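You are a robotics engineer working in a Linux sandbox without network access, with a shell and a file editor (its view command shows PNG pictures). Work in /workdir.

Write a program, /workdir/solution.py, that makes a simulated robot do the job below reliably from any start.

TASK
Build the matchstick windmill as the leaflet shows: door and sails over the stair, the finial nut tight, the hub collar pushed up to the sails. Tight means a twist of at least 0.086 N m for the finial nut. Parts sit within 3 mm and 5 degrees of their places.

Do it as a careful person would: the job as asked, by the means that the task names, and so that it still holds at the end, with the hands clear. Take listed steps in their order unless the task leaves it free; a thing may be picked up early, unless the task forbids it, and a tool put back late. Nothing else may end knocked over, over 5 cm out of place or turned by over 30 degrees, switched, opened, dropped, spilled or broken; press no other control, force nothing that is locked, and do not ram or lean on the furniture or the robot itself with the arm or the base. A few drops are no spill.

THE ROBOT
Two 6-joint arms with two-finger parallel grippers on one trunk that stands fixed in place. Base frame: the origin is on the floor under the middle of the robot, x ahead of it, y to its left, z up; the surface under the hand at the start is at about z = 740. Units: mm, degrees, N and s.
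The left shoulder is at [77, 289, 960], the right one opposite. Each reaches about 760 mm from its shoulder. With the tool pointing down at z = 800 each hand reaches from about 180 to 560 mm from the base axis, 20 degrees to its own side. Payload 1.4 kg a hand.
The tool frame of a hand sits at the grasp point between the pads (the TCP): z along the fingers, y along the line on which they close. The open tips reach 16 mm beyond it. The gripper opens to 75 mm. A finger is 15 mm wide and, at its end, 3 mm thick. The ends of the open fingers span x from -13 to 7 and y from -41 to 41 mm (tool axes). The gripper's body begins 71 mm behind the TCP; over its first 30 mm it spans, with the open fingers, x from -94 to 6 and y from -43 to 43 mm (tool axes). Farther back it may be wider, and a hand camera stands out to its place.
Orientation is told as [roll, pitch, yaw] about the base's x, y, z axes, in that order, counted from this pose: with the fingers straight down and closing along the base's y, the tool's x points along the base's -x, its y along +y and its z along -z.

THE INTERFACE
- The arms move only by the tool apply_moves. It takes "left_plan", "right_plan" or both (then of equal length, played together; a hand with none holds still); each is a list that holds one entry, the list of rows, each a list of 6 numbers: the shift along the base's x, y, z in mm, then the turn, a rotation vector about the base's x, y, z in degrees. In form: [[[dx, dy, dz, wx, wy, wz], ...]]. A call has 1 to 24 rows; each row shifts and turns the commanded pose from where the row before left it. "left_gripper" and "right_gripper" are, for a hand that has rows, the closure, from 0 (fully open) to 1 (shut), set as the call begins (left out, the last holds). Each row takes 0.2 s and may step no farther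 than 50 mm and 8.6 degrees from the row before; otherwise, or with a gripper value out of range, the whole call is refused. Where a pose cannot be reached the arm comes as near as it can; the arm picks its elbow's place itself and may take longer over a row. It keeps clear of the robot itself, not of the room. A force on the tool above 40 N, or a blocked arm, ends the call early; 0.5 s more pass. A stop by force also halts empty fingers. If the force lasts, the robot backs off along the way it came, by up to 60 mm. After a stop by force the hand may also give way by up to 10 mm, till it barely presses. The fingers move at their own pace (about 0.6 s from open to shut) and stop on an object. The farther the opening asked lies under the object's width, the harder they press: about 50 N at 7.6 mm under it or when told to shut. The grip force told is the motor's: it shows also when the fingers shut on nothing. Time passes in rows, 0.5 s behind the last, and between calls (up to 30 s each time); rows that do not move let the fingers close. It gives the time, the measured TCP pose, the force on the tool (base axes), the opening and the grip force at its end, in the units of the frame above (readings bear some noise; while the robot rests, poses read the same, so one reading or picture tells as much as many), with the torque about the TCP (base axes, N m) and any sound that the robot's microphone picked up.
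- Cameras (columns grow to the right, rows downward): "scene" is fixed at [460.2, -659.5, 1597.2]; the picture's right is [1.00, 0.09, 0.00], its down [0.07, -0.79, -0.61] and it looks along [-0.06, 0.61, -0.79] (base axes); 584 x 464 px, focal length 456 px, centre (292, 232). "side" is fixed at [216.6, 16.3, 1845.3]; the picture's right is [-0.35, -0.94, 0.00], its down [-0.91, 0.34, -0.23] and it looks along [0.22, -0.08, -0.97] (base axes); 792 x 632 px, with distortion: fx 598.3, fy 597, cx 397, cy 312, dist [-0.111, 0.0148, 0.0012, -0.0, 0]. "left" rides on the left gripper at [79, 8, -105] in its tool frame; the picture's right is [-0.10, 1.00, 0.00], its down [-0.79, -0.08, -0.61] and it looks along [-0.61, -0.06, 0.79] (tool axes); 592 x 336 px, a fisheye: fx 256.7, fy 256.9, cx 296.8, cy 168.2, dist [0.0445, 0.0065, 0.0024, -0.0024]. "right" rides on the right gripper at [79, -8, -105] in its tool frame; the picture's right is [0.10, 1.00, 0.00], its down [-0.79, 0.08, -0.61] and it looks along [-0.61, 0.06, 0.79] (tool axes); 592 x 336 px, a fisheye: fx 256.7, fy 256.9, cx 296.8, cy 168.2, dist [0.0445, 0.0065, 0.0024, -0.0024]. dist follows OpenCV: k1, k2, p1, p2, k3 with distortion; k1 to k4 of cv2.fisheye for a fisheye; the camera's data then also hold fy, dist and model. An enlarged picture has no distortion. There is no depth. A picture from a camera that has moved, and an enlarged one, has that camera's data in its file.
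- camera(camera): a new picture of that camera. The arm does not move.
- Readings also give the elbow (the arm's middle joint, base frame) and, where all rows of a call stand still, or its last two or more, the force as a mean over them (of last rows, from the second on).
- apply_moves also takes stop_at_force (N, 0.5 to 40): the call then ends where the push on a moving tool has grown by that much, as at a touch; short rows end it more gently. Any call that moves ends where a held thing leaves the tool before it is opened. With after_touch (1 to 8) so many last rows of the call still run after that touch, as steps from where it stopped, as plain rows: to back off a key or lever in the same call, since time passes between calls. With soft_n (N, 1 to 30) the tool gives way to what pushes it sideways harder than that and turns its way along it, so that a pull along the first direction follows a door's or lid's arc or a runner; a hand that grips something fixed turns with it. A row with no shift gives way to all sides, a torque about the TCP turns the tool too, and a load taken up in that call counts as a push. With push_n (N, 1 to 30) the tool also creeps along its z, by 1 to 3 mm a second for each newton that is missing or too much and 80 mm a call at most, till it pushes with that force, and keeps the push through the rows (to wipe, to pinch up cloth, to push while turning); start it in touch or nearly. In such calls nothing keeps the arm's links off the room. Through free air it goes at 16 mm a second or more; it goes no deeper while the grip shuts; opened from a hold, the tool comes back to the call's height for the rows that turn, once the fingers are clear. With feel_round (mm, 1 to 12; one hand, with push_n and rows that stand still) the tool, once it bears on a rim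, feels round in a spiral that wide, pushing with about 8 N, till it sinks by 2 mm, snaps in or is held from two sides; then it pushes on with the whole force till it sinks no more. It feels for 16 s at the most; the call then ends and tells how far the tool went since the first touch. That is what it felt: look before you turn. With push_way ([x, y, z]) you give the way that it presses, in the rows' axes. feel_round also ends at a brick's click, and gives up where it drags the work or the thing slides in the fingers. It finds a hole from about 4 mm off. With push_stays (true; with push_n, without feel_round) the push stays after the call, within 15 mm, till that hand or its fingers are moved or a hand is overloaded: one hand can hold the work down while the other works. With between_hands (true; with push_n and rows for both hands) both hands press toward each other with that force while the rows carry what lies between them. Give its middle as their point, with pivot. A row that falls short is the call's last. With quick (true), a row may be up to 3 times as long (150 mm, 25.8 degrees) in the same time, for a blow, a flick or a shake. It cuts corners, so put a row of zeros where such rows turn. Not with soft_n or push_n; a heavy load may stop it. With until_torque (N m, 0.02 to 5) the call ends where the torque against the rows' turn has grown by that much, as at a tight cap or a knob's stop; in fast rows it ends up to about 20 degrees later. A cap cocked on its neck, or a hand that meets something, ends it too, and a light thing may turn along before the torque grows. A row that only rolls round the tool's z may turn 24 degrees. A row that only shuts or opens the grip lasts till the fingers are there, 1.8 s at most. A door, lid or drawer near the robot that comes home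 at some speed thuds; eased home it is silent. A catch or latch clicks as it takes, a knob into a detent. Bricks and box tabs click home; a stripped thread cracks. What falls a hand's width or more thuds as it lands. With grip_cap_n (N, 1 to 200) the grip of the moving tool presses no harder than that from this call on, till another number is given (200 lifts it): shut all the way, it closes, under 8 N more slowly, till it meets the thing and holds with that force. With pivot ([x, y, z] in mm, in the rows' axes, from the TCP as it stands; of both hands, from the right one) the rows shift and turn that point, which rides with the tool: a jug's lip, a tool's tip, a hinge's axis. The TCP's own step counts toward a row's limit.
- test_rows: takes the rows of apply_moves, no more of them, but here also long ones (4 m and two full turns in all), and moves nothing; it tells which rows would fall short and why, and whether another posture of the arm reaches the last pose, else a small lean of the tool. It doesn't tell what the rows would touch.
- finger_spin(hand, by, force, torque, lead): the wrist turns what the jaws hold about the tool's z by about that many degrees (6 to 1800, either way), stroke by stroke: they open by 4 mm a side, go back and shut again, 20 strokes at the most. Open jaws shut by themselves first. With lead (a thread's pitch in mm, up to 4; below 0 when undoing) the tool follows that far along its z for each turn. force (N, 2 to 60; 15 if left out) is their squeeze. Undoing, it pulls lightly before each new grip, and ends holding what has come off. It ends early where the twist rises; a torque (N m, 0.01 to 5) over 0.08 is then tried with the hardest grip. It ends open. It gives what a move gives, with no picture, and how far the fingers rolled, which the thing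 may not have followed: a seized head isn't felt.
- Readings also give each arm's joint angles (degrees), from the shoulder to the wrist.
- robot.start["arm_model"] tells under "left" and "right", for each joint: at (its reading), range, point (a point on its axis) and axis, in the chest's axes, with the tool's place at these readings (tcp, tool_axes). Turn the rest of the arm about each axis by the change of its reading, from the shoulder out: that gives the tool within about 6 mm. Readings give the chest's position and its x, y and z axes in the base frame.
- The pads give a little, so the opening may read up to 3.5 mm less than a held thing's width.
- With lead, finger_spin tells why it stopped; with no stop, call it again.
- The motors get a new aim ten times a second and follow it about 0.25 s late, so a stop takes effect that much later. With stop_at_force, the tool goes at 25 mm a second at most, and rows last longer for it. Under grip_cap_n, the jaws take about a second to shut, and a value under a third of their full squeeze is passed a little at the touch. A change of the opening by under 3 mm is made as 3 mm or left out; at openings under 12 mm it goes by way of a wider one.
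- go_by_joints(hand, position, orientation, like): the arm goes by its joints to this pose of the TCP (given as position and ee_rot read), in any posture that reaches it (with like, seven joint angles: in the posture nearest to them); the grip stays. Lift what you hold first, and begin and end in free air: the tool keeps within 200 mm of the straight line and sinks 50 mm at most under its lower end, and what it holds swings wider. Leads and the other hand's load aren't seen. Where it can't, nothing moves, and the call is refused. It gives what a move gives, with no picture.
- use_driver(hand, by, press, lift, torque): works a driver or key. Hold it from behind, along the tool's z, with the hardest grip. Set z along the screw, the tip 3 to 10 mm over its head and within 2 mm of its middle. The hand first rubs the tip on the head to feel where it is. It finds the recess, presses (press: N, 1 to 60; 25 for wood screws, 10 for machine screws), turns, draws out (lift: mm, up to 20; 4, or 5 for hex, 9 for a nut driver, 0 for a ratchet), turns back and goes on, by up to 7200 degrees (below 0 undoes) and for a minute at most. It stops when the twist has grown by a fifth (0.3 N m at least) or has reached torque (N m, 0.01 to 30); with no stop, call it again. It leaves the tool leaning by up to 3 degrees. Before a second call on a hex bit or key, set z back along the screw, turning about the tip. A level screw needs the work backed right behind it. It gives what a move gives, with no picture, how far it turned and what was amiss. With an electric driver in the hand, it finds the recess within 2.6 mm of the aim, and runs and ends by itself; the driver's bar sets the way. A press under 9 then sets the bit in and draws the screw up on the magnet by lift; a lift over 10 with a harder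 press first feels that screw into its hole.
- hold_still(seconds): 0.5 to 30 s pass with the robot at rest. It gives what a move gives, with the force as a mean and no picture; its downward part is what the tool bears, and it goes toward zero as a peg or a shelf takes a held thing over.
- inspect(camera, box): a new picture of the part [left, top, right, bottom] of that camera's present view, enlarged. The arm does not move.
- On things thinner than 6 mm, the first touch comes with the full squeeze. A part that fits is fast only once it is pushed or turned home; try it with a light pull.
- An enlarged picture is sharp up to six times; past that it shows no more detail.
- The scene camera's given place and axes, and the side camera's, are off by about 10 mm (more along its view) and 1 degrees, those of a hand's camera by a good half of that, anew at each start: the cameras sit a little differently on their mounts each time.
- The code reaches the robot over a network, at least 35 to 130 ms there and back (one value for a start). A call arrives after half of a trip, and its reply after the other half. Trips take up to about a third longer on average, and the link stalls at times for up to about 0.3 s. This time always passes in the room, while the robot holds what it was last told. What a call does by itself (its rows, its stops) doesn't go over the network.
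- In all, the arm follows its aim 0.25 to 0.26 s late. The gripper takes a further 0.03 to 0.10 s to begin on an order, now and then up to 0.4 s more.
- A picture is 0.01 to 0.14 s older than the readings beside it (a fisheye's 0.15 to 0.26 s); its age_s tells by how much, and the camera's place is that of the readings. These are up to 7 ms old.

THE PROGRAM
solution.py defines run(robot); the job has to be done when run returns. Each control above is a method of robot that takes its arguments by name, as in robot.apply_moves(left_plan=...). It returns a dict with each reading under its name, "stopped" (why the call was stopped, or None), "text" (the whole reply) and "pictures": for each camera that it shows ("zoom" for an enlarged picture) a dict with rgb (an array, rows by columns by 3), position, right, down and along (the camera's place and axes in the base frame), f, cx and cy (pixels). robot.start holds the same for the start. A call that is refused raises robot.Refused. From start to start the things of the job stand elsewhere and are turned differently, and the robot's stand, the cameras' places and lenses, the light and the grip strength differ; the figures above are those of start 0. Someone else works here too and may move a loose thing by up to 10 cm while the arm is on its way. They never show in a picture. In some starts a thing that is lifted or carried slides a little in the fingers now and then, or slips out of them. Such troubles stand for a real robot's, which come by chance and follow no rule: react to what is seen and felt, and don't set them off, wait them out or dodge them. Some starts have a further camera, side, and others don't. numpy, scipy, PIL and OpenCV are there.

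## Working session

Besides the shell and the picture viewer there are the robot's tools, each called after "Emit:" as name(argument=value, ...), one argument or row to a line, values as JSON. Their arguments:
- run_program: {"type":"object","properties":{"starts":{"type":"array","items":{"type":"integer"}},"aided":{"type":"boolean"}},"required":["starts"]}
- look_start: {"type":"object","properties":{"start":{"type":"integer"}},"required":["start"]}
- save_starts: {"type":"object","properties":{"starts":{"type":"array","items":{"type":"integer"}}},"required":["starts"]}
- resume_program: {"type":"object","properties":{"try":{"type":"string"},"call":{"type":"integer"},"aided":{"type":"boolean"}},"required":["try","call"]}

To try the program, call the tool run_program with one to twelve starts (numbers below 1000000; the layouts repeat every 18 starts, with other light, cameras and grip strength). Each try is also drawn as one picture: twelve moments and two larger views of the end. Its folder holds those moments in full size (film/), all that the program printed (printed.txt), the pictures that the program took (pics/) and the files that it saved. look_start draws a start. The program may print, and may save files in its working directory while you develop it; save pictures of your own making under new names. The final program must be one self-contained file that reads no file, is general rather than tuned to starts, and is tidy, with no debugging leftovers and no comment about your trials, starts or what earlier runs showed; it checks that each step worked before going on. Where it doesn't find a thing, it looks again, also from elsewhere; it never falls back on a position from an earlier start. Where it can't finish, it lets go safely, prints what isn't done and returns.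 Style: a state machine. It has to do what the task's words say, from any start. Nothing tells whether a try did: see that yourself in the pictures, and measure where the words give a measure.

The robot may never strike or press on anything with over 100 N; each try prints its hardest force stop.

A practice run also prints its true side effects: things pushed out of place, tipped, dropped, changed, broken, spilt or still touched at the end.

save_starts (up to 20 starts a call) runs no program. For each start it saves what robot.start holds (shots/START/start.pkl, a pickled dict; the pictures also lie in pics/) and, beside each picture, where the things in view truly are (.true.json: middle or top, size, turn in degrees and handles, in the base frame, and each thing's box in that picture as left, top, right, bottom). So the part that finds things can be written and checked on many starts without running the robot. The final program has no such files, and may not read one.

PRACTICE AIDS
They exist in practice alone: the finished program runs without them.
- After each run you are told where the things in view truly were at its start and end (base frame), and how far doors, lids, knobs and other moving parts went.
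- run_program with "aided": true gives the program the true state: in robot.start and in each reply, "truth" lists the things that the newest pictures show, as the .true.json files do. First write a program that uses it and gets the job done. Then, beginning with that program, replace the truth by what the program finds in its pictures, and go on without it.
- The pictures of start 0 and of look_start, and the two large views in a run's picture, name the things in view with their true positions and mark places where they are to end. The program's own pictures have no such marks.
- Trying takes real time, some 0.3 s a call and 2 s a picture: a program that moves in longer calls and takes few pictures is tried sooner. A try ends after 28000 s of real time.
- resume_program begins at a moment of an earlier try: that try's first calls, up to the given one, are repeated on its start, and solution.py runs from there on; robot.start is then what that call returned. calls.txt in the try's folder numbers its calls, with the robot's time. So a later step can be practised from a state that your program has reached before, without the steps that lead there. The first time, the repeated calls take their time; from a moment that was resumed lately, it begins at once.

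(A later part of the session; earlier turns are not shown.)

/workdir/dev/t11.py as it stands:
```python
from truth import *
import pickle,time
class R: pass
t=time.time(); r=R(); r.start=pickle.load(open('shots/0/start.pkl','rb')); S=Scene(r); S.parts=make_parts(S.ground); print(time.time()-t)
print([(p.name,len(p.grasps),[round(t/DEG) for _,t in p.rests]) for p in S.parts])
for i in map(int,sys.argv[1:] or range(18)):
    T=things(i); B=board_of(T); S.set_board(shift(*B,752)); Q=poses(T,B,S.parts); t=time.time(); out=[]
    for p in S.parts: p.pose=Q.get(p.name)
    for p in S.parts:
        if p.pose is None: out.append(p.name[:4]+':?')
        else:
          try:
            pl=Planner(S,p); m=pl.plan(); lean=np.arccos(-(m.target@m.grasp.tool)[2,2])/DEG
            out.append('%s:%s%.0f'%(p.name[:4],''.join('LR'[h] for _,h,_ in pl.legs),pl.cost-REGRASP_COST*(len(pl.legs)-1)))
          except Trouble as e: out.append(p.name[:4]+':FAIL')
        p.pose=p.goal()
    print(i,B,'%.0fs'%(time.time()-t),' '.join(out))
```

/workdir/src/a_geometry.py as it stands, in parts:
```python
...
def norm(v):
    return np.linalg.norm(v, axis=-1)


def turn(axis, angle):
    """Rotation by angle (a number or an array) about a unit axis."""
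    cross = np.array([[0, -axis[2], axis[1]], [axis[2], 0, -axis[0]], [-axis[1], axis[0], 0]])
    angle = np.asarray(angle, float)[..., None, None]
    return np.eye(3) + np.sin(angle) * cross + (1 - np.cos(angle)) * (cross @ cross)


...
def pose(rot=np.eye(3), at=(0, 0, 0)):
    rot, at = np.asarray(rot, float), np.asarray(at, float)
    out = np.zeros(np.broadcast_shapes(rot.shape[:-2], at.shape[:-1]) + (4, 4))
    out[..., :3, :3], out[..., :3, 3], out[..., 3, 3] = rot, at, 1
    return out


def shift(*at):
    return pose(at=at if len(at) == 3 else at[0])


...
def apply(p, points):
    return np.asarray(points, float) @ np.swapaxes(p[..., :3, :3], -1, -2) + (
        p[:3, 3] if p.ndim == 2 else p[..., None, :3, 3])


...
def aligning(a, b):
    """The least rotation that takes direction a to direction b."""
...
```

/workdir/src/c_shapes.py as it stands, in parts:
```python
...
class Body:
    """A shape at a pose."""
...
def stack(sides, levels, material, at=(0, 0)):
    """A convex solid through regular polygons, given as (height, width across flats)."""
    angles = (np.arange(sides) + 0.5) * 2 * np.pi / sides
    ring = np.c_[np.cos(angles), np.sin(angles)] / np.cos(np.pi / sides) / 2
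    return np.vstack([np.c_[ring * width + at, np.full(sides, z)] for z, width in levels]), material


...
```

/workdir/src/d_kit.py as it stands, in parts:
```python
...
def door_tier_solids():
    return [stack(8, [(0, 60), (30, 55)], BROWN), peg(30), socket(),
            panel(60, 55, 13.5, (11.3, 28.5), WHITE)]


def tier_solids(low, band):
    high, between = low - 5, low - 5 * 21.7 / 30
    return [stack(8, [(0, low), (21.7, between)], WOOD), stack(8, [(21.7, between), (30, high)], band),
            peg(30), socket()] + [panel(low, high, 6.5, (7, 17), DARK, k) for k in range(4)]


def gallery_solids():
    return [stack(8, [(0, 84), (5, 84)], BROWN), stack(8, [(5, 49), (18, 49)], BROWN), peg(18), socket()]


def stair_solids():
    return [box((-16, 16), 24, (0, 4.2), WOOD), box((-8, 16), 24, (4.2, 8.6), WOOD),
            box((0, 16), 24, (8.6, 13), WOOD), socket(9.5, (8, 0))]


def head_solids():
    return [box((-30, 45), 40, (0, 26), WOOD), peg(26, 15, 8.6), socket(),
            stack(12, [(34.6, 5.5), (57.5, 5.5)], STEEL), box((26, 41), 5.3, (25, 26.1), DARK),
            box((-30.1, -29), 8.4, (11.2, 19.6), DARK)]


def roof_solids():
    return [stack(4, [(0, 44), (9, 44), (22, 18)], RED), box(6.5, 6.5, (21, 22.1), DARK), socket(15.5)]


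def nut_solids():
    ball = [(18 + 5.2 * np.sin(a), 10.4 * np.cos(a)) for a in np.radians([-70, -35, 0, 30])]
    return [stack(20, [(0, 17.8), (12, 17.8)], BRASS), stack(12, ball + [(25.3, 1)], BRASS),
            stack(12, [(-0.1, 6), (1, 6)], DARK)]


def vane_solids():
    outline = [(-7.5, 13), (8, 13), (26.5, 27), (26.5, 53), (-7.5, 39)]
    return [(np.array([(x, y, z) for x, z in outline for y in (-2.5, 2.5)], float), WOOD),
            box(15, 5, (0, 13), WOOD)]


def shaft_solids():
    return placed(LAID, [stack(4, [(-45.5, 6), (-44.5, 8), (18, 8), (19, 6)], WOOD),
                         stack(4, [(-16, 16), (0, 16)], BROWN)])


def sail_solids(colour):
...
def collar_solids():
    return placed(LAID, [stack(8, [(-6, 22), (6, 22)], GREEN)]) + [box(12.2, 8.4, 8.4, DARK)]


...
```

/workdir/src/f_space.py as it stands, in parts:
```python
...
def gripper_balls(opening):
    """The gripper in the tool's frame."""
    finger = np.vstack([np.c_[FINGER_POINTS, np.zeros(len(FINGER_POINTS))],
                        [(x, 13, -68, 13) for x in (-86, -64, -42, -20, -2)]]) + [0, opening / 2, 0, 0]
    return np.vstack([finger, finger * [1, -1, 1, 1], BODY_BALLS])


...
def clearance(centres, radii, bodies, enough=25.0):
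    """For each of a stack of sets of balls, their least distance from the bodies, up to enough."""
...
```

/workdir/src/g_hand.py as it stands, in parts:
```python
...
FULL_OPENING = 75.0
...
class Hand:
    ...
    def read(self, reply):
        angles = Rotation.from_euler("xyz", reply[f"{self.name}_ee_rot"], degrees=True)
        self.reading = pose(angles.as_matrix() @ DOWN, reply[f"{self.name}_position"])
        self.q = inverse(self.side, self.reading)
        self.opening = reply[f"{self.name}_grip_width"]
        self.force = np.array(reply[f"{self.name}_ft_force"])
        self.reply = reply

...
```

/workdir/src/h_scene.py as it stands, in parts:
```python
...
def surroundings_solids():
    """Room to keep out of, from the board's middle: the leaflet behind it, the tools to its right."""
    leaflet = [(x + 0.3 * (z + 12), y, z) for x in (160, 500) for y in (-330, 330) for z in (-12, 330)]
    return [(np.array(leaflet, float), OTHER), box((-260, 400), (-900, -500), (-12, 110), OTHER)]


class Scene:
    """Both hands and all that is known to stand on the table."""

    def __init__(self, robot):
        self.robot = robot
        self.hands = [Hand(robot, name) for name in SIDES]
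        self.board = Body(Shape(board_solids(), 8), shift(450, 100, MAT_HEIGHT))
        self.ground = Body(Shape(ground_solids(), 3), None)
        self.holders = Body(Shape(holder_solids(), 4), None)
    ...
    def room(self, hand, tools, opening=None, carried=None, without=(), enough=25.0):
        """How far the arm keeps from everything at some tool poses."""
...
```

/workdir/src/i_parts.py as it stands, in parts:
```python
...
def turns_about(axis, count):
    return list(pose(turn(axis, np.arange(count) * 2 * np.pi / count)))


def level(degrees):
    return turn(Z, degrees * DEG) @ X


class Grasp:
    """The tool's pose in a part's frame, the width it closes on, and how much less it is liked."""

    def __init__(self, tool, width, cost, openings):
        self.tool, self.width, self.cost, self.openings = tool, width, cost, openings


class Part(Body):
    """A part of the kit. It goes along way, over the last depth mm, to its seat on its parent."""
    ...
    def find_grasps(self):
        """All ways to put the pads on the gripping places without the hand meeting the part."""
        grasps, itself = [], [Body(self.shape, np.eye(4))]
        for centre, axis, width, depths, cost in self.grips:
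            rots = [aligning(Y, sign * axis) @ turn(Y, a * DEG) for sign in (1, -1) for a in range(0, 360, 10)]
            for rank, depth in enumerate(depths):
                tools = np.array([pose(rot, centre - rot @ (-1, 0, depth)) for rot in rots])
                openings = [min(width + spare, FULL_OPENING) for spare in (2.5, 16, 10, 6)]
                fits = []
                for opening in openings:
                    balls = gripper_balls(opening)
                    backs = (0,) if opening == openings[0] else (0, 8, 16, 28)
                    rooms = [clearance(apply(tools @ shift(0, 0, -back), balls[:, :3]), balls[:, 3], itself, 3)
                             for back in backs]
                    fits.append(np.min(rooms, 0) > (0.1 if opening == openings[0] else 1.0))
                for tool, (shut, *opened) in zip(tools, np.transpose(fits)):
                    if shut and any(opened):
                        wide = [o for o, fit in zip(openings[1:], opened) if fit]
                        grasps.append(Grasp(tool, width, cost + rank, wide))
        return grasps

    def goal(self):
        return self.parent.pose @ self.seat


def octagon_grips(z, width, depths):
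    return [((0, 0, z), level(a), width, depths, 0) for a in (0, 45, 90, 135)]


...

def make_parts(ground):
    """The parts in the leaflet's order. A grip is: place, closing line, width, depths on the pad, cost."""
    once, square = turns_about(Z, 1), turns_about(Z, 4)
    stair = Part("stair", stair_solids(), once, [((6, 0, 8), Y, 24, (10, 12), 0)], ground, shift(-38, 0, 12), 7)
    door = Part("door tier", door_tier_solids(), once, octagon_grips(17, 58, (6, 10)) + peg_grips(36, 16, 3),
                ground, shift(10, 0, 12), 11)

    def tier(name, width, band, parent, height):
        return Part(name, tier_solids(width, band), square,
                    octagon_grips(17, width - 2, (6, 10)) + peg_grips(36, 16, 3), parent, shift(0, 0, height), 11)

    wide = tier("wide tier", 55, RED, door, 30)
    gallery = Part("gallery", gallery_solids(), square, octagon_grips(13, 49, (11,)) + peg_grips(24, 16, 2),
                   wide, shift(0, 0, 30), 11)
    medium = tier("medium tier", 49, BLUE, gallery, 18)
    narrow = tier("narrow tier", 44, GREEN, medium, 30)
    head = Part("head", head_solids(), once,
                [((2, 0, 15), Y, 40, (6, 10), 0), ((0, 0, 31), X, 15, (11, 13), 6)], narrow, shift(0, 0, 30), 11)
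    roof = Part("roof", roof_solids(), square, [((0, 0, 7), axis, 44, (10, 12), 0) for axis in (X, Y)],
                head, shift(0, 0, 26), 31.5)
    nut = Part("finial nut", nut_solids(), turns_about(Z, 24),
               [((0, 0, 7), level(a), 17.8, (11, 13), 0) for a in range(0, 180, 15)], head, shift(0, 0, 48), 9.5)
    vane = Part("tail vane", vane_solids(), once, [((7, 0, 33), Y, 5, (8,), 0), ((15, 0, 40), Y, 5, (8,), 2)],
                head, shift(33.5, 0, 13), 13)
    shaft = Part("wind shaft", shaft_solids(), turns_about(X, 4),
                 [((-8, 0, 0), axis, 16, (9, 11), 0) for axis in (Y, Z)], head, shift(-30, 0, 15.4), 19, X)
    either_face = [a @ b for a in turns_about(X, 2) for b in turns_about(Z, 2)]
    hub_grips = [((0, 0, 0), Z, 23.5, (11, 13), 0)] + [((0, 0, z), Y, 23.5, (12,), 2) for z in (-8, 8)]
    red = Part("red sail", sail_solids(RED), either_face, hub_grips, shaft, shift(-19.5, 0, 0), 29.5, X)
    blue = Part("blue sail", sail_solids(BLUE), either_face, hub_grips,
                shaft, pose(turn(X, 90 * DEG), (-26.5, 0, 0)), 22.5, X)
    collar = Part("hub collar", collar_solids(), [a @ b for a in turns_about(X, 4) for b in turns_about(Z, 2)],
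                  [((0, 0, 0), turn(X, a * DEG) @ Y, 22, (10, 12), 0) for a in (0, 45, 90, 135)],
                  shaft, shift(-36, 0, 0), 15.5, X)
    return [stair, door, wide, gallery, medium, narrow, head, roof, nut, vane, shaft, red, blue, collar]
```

View /workdir/tmp/a.png

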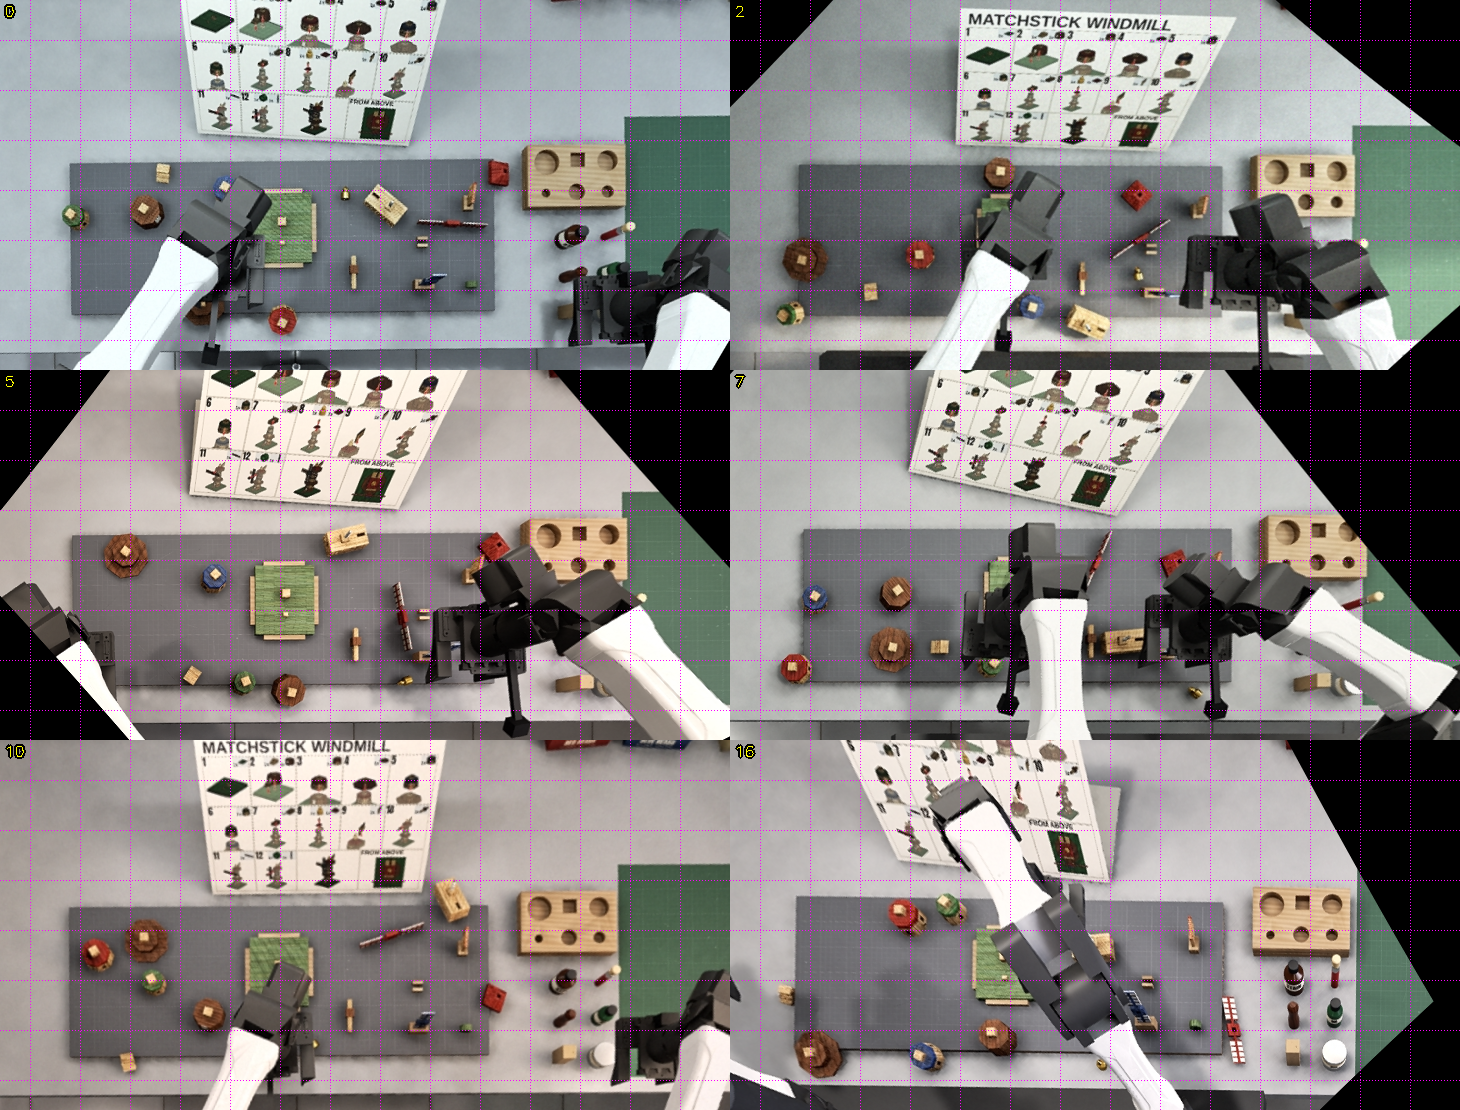

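```bash
cd /workdir && python - <<'EOF'
s=open('src/h_scene.py').read()
a=s.index('    leaflet = [('); b=s.index('class Scene:')
s=s[:a]+'''    leaflet = [(x + 0.35 * (z + 12), y, z) for x in (168, 500) for y in (-285, 230) for z in (-12, 330)]
    return [(np.array(leaflet, float), OTHER), box((48, 182), (-690, -470), (-12, 25), OTHER),
            box((-185, 35), (-700, -535), (-12, 110), OTHER)]


'''+s[b:]
open('src/h_scene.py','w').write(s)
s=open('src/i_parts.py').read()
a=s.index('def level(degrees):'); b=s.index('class Grasp:')
s=s[:a]+'''ANYWHERE = (-200, 200)


class Grip:
    """Two faces that lie across y, and the turns that give the part's like pairs of faces.

    The pads should cover the faces, which span xs and zs, about the point best. The finger tips
    keep a margin inside x_room and z_room, on the sides that they point toward.
    """

    def __init__(self, width, xs, zs, best, x_room=ANYWHERE, z_room=ANYWHERE, turns=(np.eye(4),),
                 margins=(4, 2.5), cost=0):
        self.width, self.spans, self.best = width, np.array([xs, zs], float), np.array(best, float)
        self.room, self.turns, self.margins, self.cost = np.array([x_room, z_room]), turns, margins, cost

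    def placements(self):
        """For each way the fingers can point, the best tool poses and their costs."""
        def lattice(spans, step):
            return np.stack(np.meshgrid(*(np.arange(low + step / 2, high, step) for low, high in spans)),
                            -1).reshape(-1, 2)

        near = np.clip(self.spans, self.best[:, None] - 16, self.best[:, None] + 16)
        face, tips = lattice(near, 1.5), lattice(self.best[:, None] + [-12, 12], 1)
        for sign, angle in itertools.product((1, -1), range(0, 360, 10)):
            rot = aligning(Y, sign * Y) @ turn(Y, angle * DEG)
            axes = rot[::2, ::2]
            across, along = np.moveaxis((face - tips[:, None]) @ axes, -1, 0)
            covered = (along < 0) & (along > -26) & (across < 6) & (across > 0.8 * along - 6.9)
            count = covered.sum(1) + 1e-6
            cost = 9 * np.exp(-count * 1.5 ** 2 / 60) + norm(covered @ face / count[:, None] - self.best) / 2.5
            corners = tips[:, None] + np.outer([-6.9, 6], axes[:, 0])
            inside = np.c_[corners.min(1) - self.room[:, 0], self.room[:, 1] - corners.max(1)]
            inside = inside[:, np.r_[-axes[:, 1], axes[:, 1]] > -0.1].min(1)
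            for k in {np.where(inside >= margin, cost, np.inf).argmin() for margin in self.margins}:
                if inside[k] >= min(self.margins) and count[k] * 1.5 ** 2 > 28:
                    tip = np.array([tips[k, 0], 0, tips[k, 1]])
                    yield pose(rot, tip - rot @ (0, 0, FINGER[0][0])), self.cost + cost[k]


'''+s[b:]
a=s.index('        grasps, itself = []'); b=s.index('    def goal(self):')
s=s[:a]+'''        grasps, itself = [], [Body(self.shape, np.eye(4))]
        for grip in self.grips:
            tools, costs = (np.array(a) for a in zip(*grip.placements()))

            def fits(opening, backs, room):
                balls = gripper_balls(opening)
                return np.min([clearance(apply(tools @ shift(0, 0, -back), balls[:, :3]), balls[:, 3], itself, 3)
                               for back in backs], 0) > room

            openings = [min(grip.width + spare, FULL_OPENING) for spare in (16, 10, 6)]
            opened = np.transpose([fits(opening, (0, 8, 16, 28), 1.0) for opening in openings])
            for k in np.flatnonzero(fits(grip.width + 2.5, (0,), 0.1) & opened.any(1)):
                wide = list(itertools.compress(openings, opened[k]))
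                grasps += [Grasp(turned @ tools[k], grip.width, costs[k], wide) for turned in grip.turns]
        return grasps

'''+s[b:]
a=s.index('def octagon_grips')
s=s[:a]+'''def make_parts(ground):
    """The parts in the leaflet's order."""
    once, square, eighths = turns_about(Z, 1), turns_about(Z, 4), turns_about(Z, 8)[:4]

    def by_peg(z, cost):
        return Grip(16, (-8, 8), (z, z + 10), (0, z + 5), z_room=(z, 200), turns=square[:2], cost=cost)

    def by_wall(width):
        half = 0.207 * width
        return Grip(width - 2, (-half, half), (0, 30), (0, 18), (-half - 4, half + 4), (0, 200), eighths, (8,))

    def tier(name, width, band, parent, height):
        return Part(name, tier_solids(width, band), square, [by_wall(width), by_peg(30, 3)],
                    parent, shift(0, 0, height), 11)

    def sail(name, colour, seat, depth):
        grips = [Grip(23.5, (-3.5, 3.5), (-11.7, 11.7), (0, 0), (-3.5, 3.5), turns=[pose(turn(X, 90 * DEG))],
                      margins=(1.5,)),
                 Grip(23.5, (-3.5, 3.5), (2.2, 11.7), (0, 7), z_room=(2.2, 200), turns=turns_about(X, 2),
                      margins=(2.5, 1.5), cost=2)]
        return Part(name, sail_solids(colour), [a @ b for a in turns_about(X, 2) for b in turns_about(Z, 2)],
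                    grips, shaft, seat, depth, X)

    stair = Part("stair", stair_solids(), once, [Grip(24, (-4, 16), (0, 13), (7, 7), z_room=(0, 200))],
                 ground, shift(-38, 0, 12), 7)
    door = Part("door tier", door_tier_solids(), once, [by_wall(60), by_peg(30, 3)], ground, shift(10, 0, 12), 11)
    wide = tier("wide tier", 55, RED, door, 30)
    by_boss = Grip(49, (-10, 10), (5, 18), (0, 12), z_room=(5, 200), turns=eighths)
    gallery = Part("gallery", gallery_solids(), square, [by_boss, by_peg(18, 2)], wide, shift(0, 0, 30), 11)
    medium = tier("medium tier", 49, BLUE, gallery, 18)
    narrow = tier("narrow tier", 44, GREEN, medium, 30)
    by_sides = Grip(40, (-30, 45), (0, 26), (2, 15), z_room=(0, 200), margins=(6,))
    by_top = Grip(15, (-7.5, 7.5), (26, 34), (0, 30), z_room=(26, 200), turns=square[1:2], margins=(1.5,), cost=5)
    head = Part("head", head_solids(), once, [by_sides, by_top], narrow, shift(0, 0, 30), 11)
    roof = Part("roof", roof_solids(), square,
                [Grip(44, (-22, 22), (0, 9), (0, 5), z_room=(0, 200), turns=square[:2], margins=(2.5, 1.5))],
                head, shift(0, 0, 26), 31.5)
    by_rim = Grip(17.8, (-3.5, 3.5), (0, 12), (0, 6), (-8.9, 8.9), (-1, 200), turns_about(Z, 24)[:12], (3,))
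    nut = Part("finial nut", nut_solids(), turns_about(Z, 24), [by_rim], head, shift(0, 0, 48), 9.5)
    by_faces = [Grip(5, (-7.5, 26.5), (18, 46), best, z_room=(13, 200), margins=(6,), cost=cost)
                for best, cost in (((4, 31), 0), ((13, 37), 2))]
    vane = Part("tail vane", vane_solids(), once, by_faces, head, shift(33.5, 0, 13), 13)
    by_block = Grip(16, (-16, 0), (-8, 8), (-8, 0), (-200, 0), (-8, 8), turns_about(X, 4)[:2])
    shaft = Part("wind shaft", shaft_solids(), turns_about(X, 4), [by_block], head, shift(-30, 0, 15.4), 19, X)
    red = sail("red sail", RED, shift(-19.5, 0, 0), 29.5)
    blue = sail("blue sail", BLUE, pose(turn(X, 90 * DEG), (-26.5, 0, 0)), 22.5)
    by_flats = Grip(22, (-6, 6), (-4.6, 4.6), (0, 0), (-6, 6), (-11, 11), turns_about(X, 8)[:4], (3, 2))
    collar = Part("hub collar", collar_solids(), [a @ b for a in turns_about(X, 4) for b in turns_about(Z, 2)],
                  [by_flats], shaft, shift(-36, 0, 0), 15.5, X)
    return [stair, door, wide, gallery, medium, narrow, head, roof, nut, vane, shaft, red, blue, collar]
'''
open('src/i_parts.py','w').write(s)
EOF
export OMP_NUM_THREADS=1 OPENBLAS_NUM_THREADS=1; timeout 560 python dev/t11.py
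```

```text
3.2234275341033936
[('stair', 109, [65, 25, 25, 23, 6, 23]), ('door tier', 408, [62, 22, 22, 22, 22, 22, 22, 22, 22, 5, 5, 5, 5, 13, 13, 13, 13, 15]), ('wide tier', 408, [60, 22, 22, 7, 16, 15]), ('gallery', 360, [80, 6, 14, 18]), ('medium tier', 396, [57, 22, 22, 11, 19, 16]), ('narrow tier', 396, [54, 22, 22, 13, 16]), ('head', 102, [56, 32, 32, 18, 18, 18, 19]), ('roof', 220, [65, 7, 38]), ('finial nut', 816, [48, 9]), ('tail vane', 144, [10, 80, 80, 9, 8]), ('wind shaft', 272, [34, 6]), ('red sail', 128, [16, 73]), ('blue sail', 128, [16, 73]), ('hub collar', 544, [23, 61, 23])]
0 [474.  30.] 2s stai:L6 door:L2 wide:L1 gall:L2 medi:L1 narr:L2 head:R2 roof:FAIL fini:FAIL tail:FAIL wind:L6 red :R13 blue:L28 hub :R6
1 [474.  30.] 2s stai:LL9 door:L2 wide:L1 gall:L2 medi:L1 narr:L2 head:LL3 roof:L8 fini:R8 tail:FAIL wind:L6 red :R11 blue:L28 hub :R6
2 [374.  80.] 4s stai:LL9 door:L6 wide:L1 gall:L1 medi:L1 narr:L1 head:L1 roof:L8 fini:FAIL tail:R3 wind:L6 red :R13 blue:FAIL hub :R10
3 [374. 180.] 3s stai:L4 door:L1 wide:L1 gall:L1 medi:L2 narr:L1 head:FAIL roof:FAIL fini:FAIL tail:FAIL wind:L6 red :FAIL blue:FAIL hub :L6
4 [374.  30.] 1s stai:L4 door:L1 wide:L1 gall:L2 medi:L1 narr:L1 head:L2 roof:R10 fini:R7 tail:R2 wind:L6 red :FAIL blue:FAIL hub :R7
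5 [474.  80.] 4s stai:LL9 door:L1 wide:L1 gall:L2 medi:L1 narr:L1 head:R15 roof:RL18 fini:FAIL tail:FAIL wind:L6 red :L11 blue:FAIL hub :R8
6 [424. 180.] 1s stai:L11 door:L1 wide:L1 gall:L2 medi:L1 narr:L1 head:RL3 roof:R11 fini:R7 tail:FAIL wind:L6 red :L11 blue:FAIL hub :L6
7 [424. 180.] 1s stai:L4 door:L1 wide:L1 gall:L1 medi:L1 narr:L1 head:L2 roof:L8 fini:R11 tail:FAIL wind:L6 red :L15 blue:FAIL hub :L6
8 [474.  80.] 4s stai:LL9 door:L1 wide:L1 gall:L2 medi:L1 narr:L1 head:RL3 roof:R9 fini:RL22 tail:FAIL wind:L6 red :L11 blue:FAIL hub :R8
9 [474. 130.] 3s stai:L10 door:L2 wide:L1 gall:L2 medi:L1 narr:L1 head:RL12 roof:L8 fini:FAIL tail:FAIL wind:L7 red :L13 blue:FAIL hub :R13
10 [524. 180.] 3s stai:LL9 door:L2 wide:L2 gall:L2 medi:L1 narr:L1 head:FAIL roof:FAIL fini:L9 tail:FAIL wind:L6 red :FAIL blue:FAIL hub :L8
11 [474. 230.] 3s stai:LL9 door:L1 wide:L1 gall:L2 medi:L1 narr:L2 head:L7 roof:L8 fini:FAIL tail:FAIL wind:L6 red :L11 blue:FAIL hub :L6
12 [474. 130.] 4s stai:LL9 door:L2 wide:L1 gall:L1 medi:L1 narr:L1 head:RL20 roof:RL17 fini:FAIL tail:FAIL wind:L6 red :R14 blue:FAIL hub :R13
13 [424.  80.] 3s stai:L4 door:L1 wide:L1 gall:L1 medi:L1 narr:L1 head:R2 roof:RL16 fini:FAIL tail:FAIL wind:L6 red :L11 blue:FAIL hub :R8
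14 [374. 180.] 3s stai:LL9 door:L1 wide:L1 gall:L1 medi:L1 narr:L1 head:L3 roof:R11 fini:FAIL tail:FAIL wind:L6 red :L11 blue:FAIL hub :L6
15 [474. 130.] 3s stai:L4 door:LL9 wide:L1 gall:L2 medi:L1 narr:L1 head:L2 roof:FAIL fini:L10 tail:FAIL wind:L6 red :L19 blue:FAIL hub :R13
16 [424.  80.] 2s stai:FAIL door:L1 wide:L1 gall:L1 medi:R2 narr:L1 head:L11 roof:L8 fini:L9 tail:FAIL wind:L6 red :FAIL blue:FAIL hub :R8
17 [474.  30.] 1s stai:L5 door:L2 wide:L1 gall:L2 medi:L1 narr:L2 head:R11 roof:L9 fini:R7 tail:FAIL wind:L6 red :FAIL blue:L28 hub :R6
```

```bash
cd /workdir && ls -la src dev && wc -l src/*.py
```

```text
dev:
total 132
drwxr-xr-x 3 agent agent 4096 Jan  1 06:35 .
drwxr-xr-x 9 agent agent 4096 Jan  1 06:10 ..
drwxr-xr-x 2 agent agent 4096 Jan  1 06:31 __pycache__
-rw-r--r-- 1 agent agent 1807 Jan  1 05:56 basic.py
-rw-r--r-- 1 agent agent  773 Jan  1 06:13 cams3.py
-rw-r--r-- 1 agent agent 4332 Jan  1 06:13 dims.py
-rw-r--r-- 1 agent agent 1949 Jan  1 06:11 errfit.py
-rw-r--r-- 1 agent agent 1573 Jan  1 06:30 exp.py
-rw-r--r-- 1 agent agent  881 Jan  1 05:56 fitk.py
-rw-r--r-- 1 agent agent 3391 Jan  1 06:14 gen.py
-rw-r--r-- 1 agent agent 2681 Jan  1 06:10 grid0.py
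-rw-r--r-- 1 agent agent 3233 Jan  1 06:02 grid1.py
-rw-r--r-- 1 agent agent 2986 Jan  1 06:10 grid2.py
-rw-r--r-- 1 agent agent 2845 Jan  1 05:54 kin.py
-rw-r--r-- 1 agent agent 1320 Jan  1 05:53 kin0.py
-rw-r--r-- 1 agent agent  631 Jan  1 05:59 mont.py
-rw-r--r-- 1 agent agent 1056 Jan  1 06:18 plot.py
-rw-r--r-- 1 agent agent  389 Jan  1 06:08 t1.py
-rw-r--r-- 1 agent agent  977 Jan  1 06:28 t10.py
-rw-r--r-- 1 agent agent  928 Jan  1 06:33 t11.py
-rw-r--r-- 1 agent agent 1621 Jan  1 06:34 t12.py
-rw-r--r-- 1 agent agent  916 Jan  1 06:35 t13.py
-rw-r--r-- 1 agent agent 1395 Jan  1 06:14 t2.py
-rw-r--r-- 1 agent agent  591 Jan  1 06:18 t3.py
-rw-r--r-- 1 agent agent 1389 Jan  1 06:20 t4.py
-rw-r--r-- 1 agent agent 2595 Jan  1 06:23 t5.py
-rw-r--r-- 1 agent agent 1809 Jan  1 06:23 t5b.py
-rw-r--r-- 1 agent agent 1055 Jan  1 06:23 t6.py
-rw-r--r-- 1 agent agent 1186 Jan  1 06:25 t7.py
-rw-r--r-- 1 agent agent 1578 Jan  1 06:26 t8.py
-rw-r--r-- 1 agent agent 1480 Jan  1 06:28 t9.py
-rw-r--r-- 1 agent agent 1461 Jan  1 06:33 truth.py

src:
total 104
drwxr-xr-x 3 agent agent  4096 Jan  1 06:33 .
drwxr-xr-x 9 agent agent  4096 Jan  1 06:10 ..
drwxr-xr-x 2 agent agent  4096 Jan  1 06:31 __pycache__
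-rw-r--r-- 1 agent agent  3074 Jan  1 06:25 a_geometry.py
-rw-r--r-- 1 agent agent  7904 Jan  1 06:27 b_arm.py
-rw-r--r-- 1 agent agent  4521 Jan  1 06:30 c_shapes.py
-rw-r--r-- 1 agent agent  4574 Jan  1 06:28 d_kit.py
-rw-r--r-- 1 agent agent 17323 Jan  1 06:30 e_vision.py
-rw-r--r-- 1 agent agent  4010 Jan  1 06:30 f_space.py
-rw-r--r-- 1 agent agent  5969 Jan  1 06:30 g_hand.py
-rw-r--r-- 1 agent agent  8981 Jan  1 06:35 h_scene.py
-rw-r--r-- 1 agent agent  9028 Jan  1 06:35 i_parts.py
-rw-r--r-- 1 agent agent  6838 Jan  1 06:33 j_plan.py
   99 src/a_geometry.py
  169 src/b_arm.py
   98 src/c_shapes.py
  114 src/d_kit.py
  323 src/e_vision.py
   78 src/f_space.py
  128 src/g_hand.py
  175 src/h_scene.py
  156 src/i_parts.py
  129 src/j_plan.py
 1469 total
```

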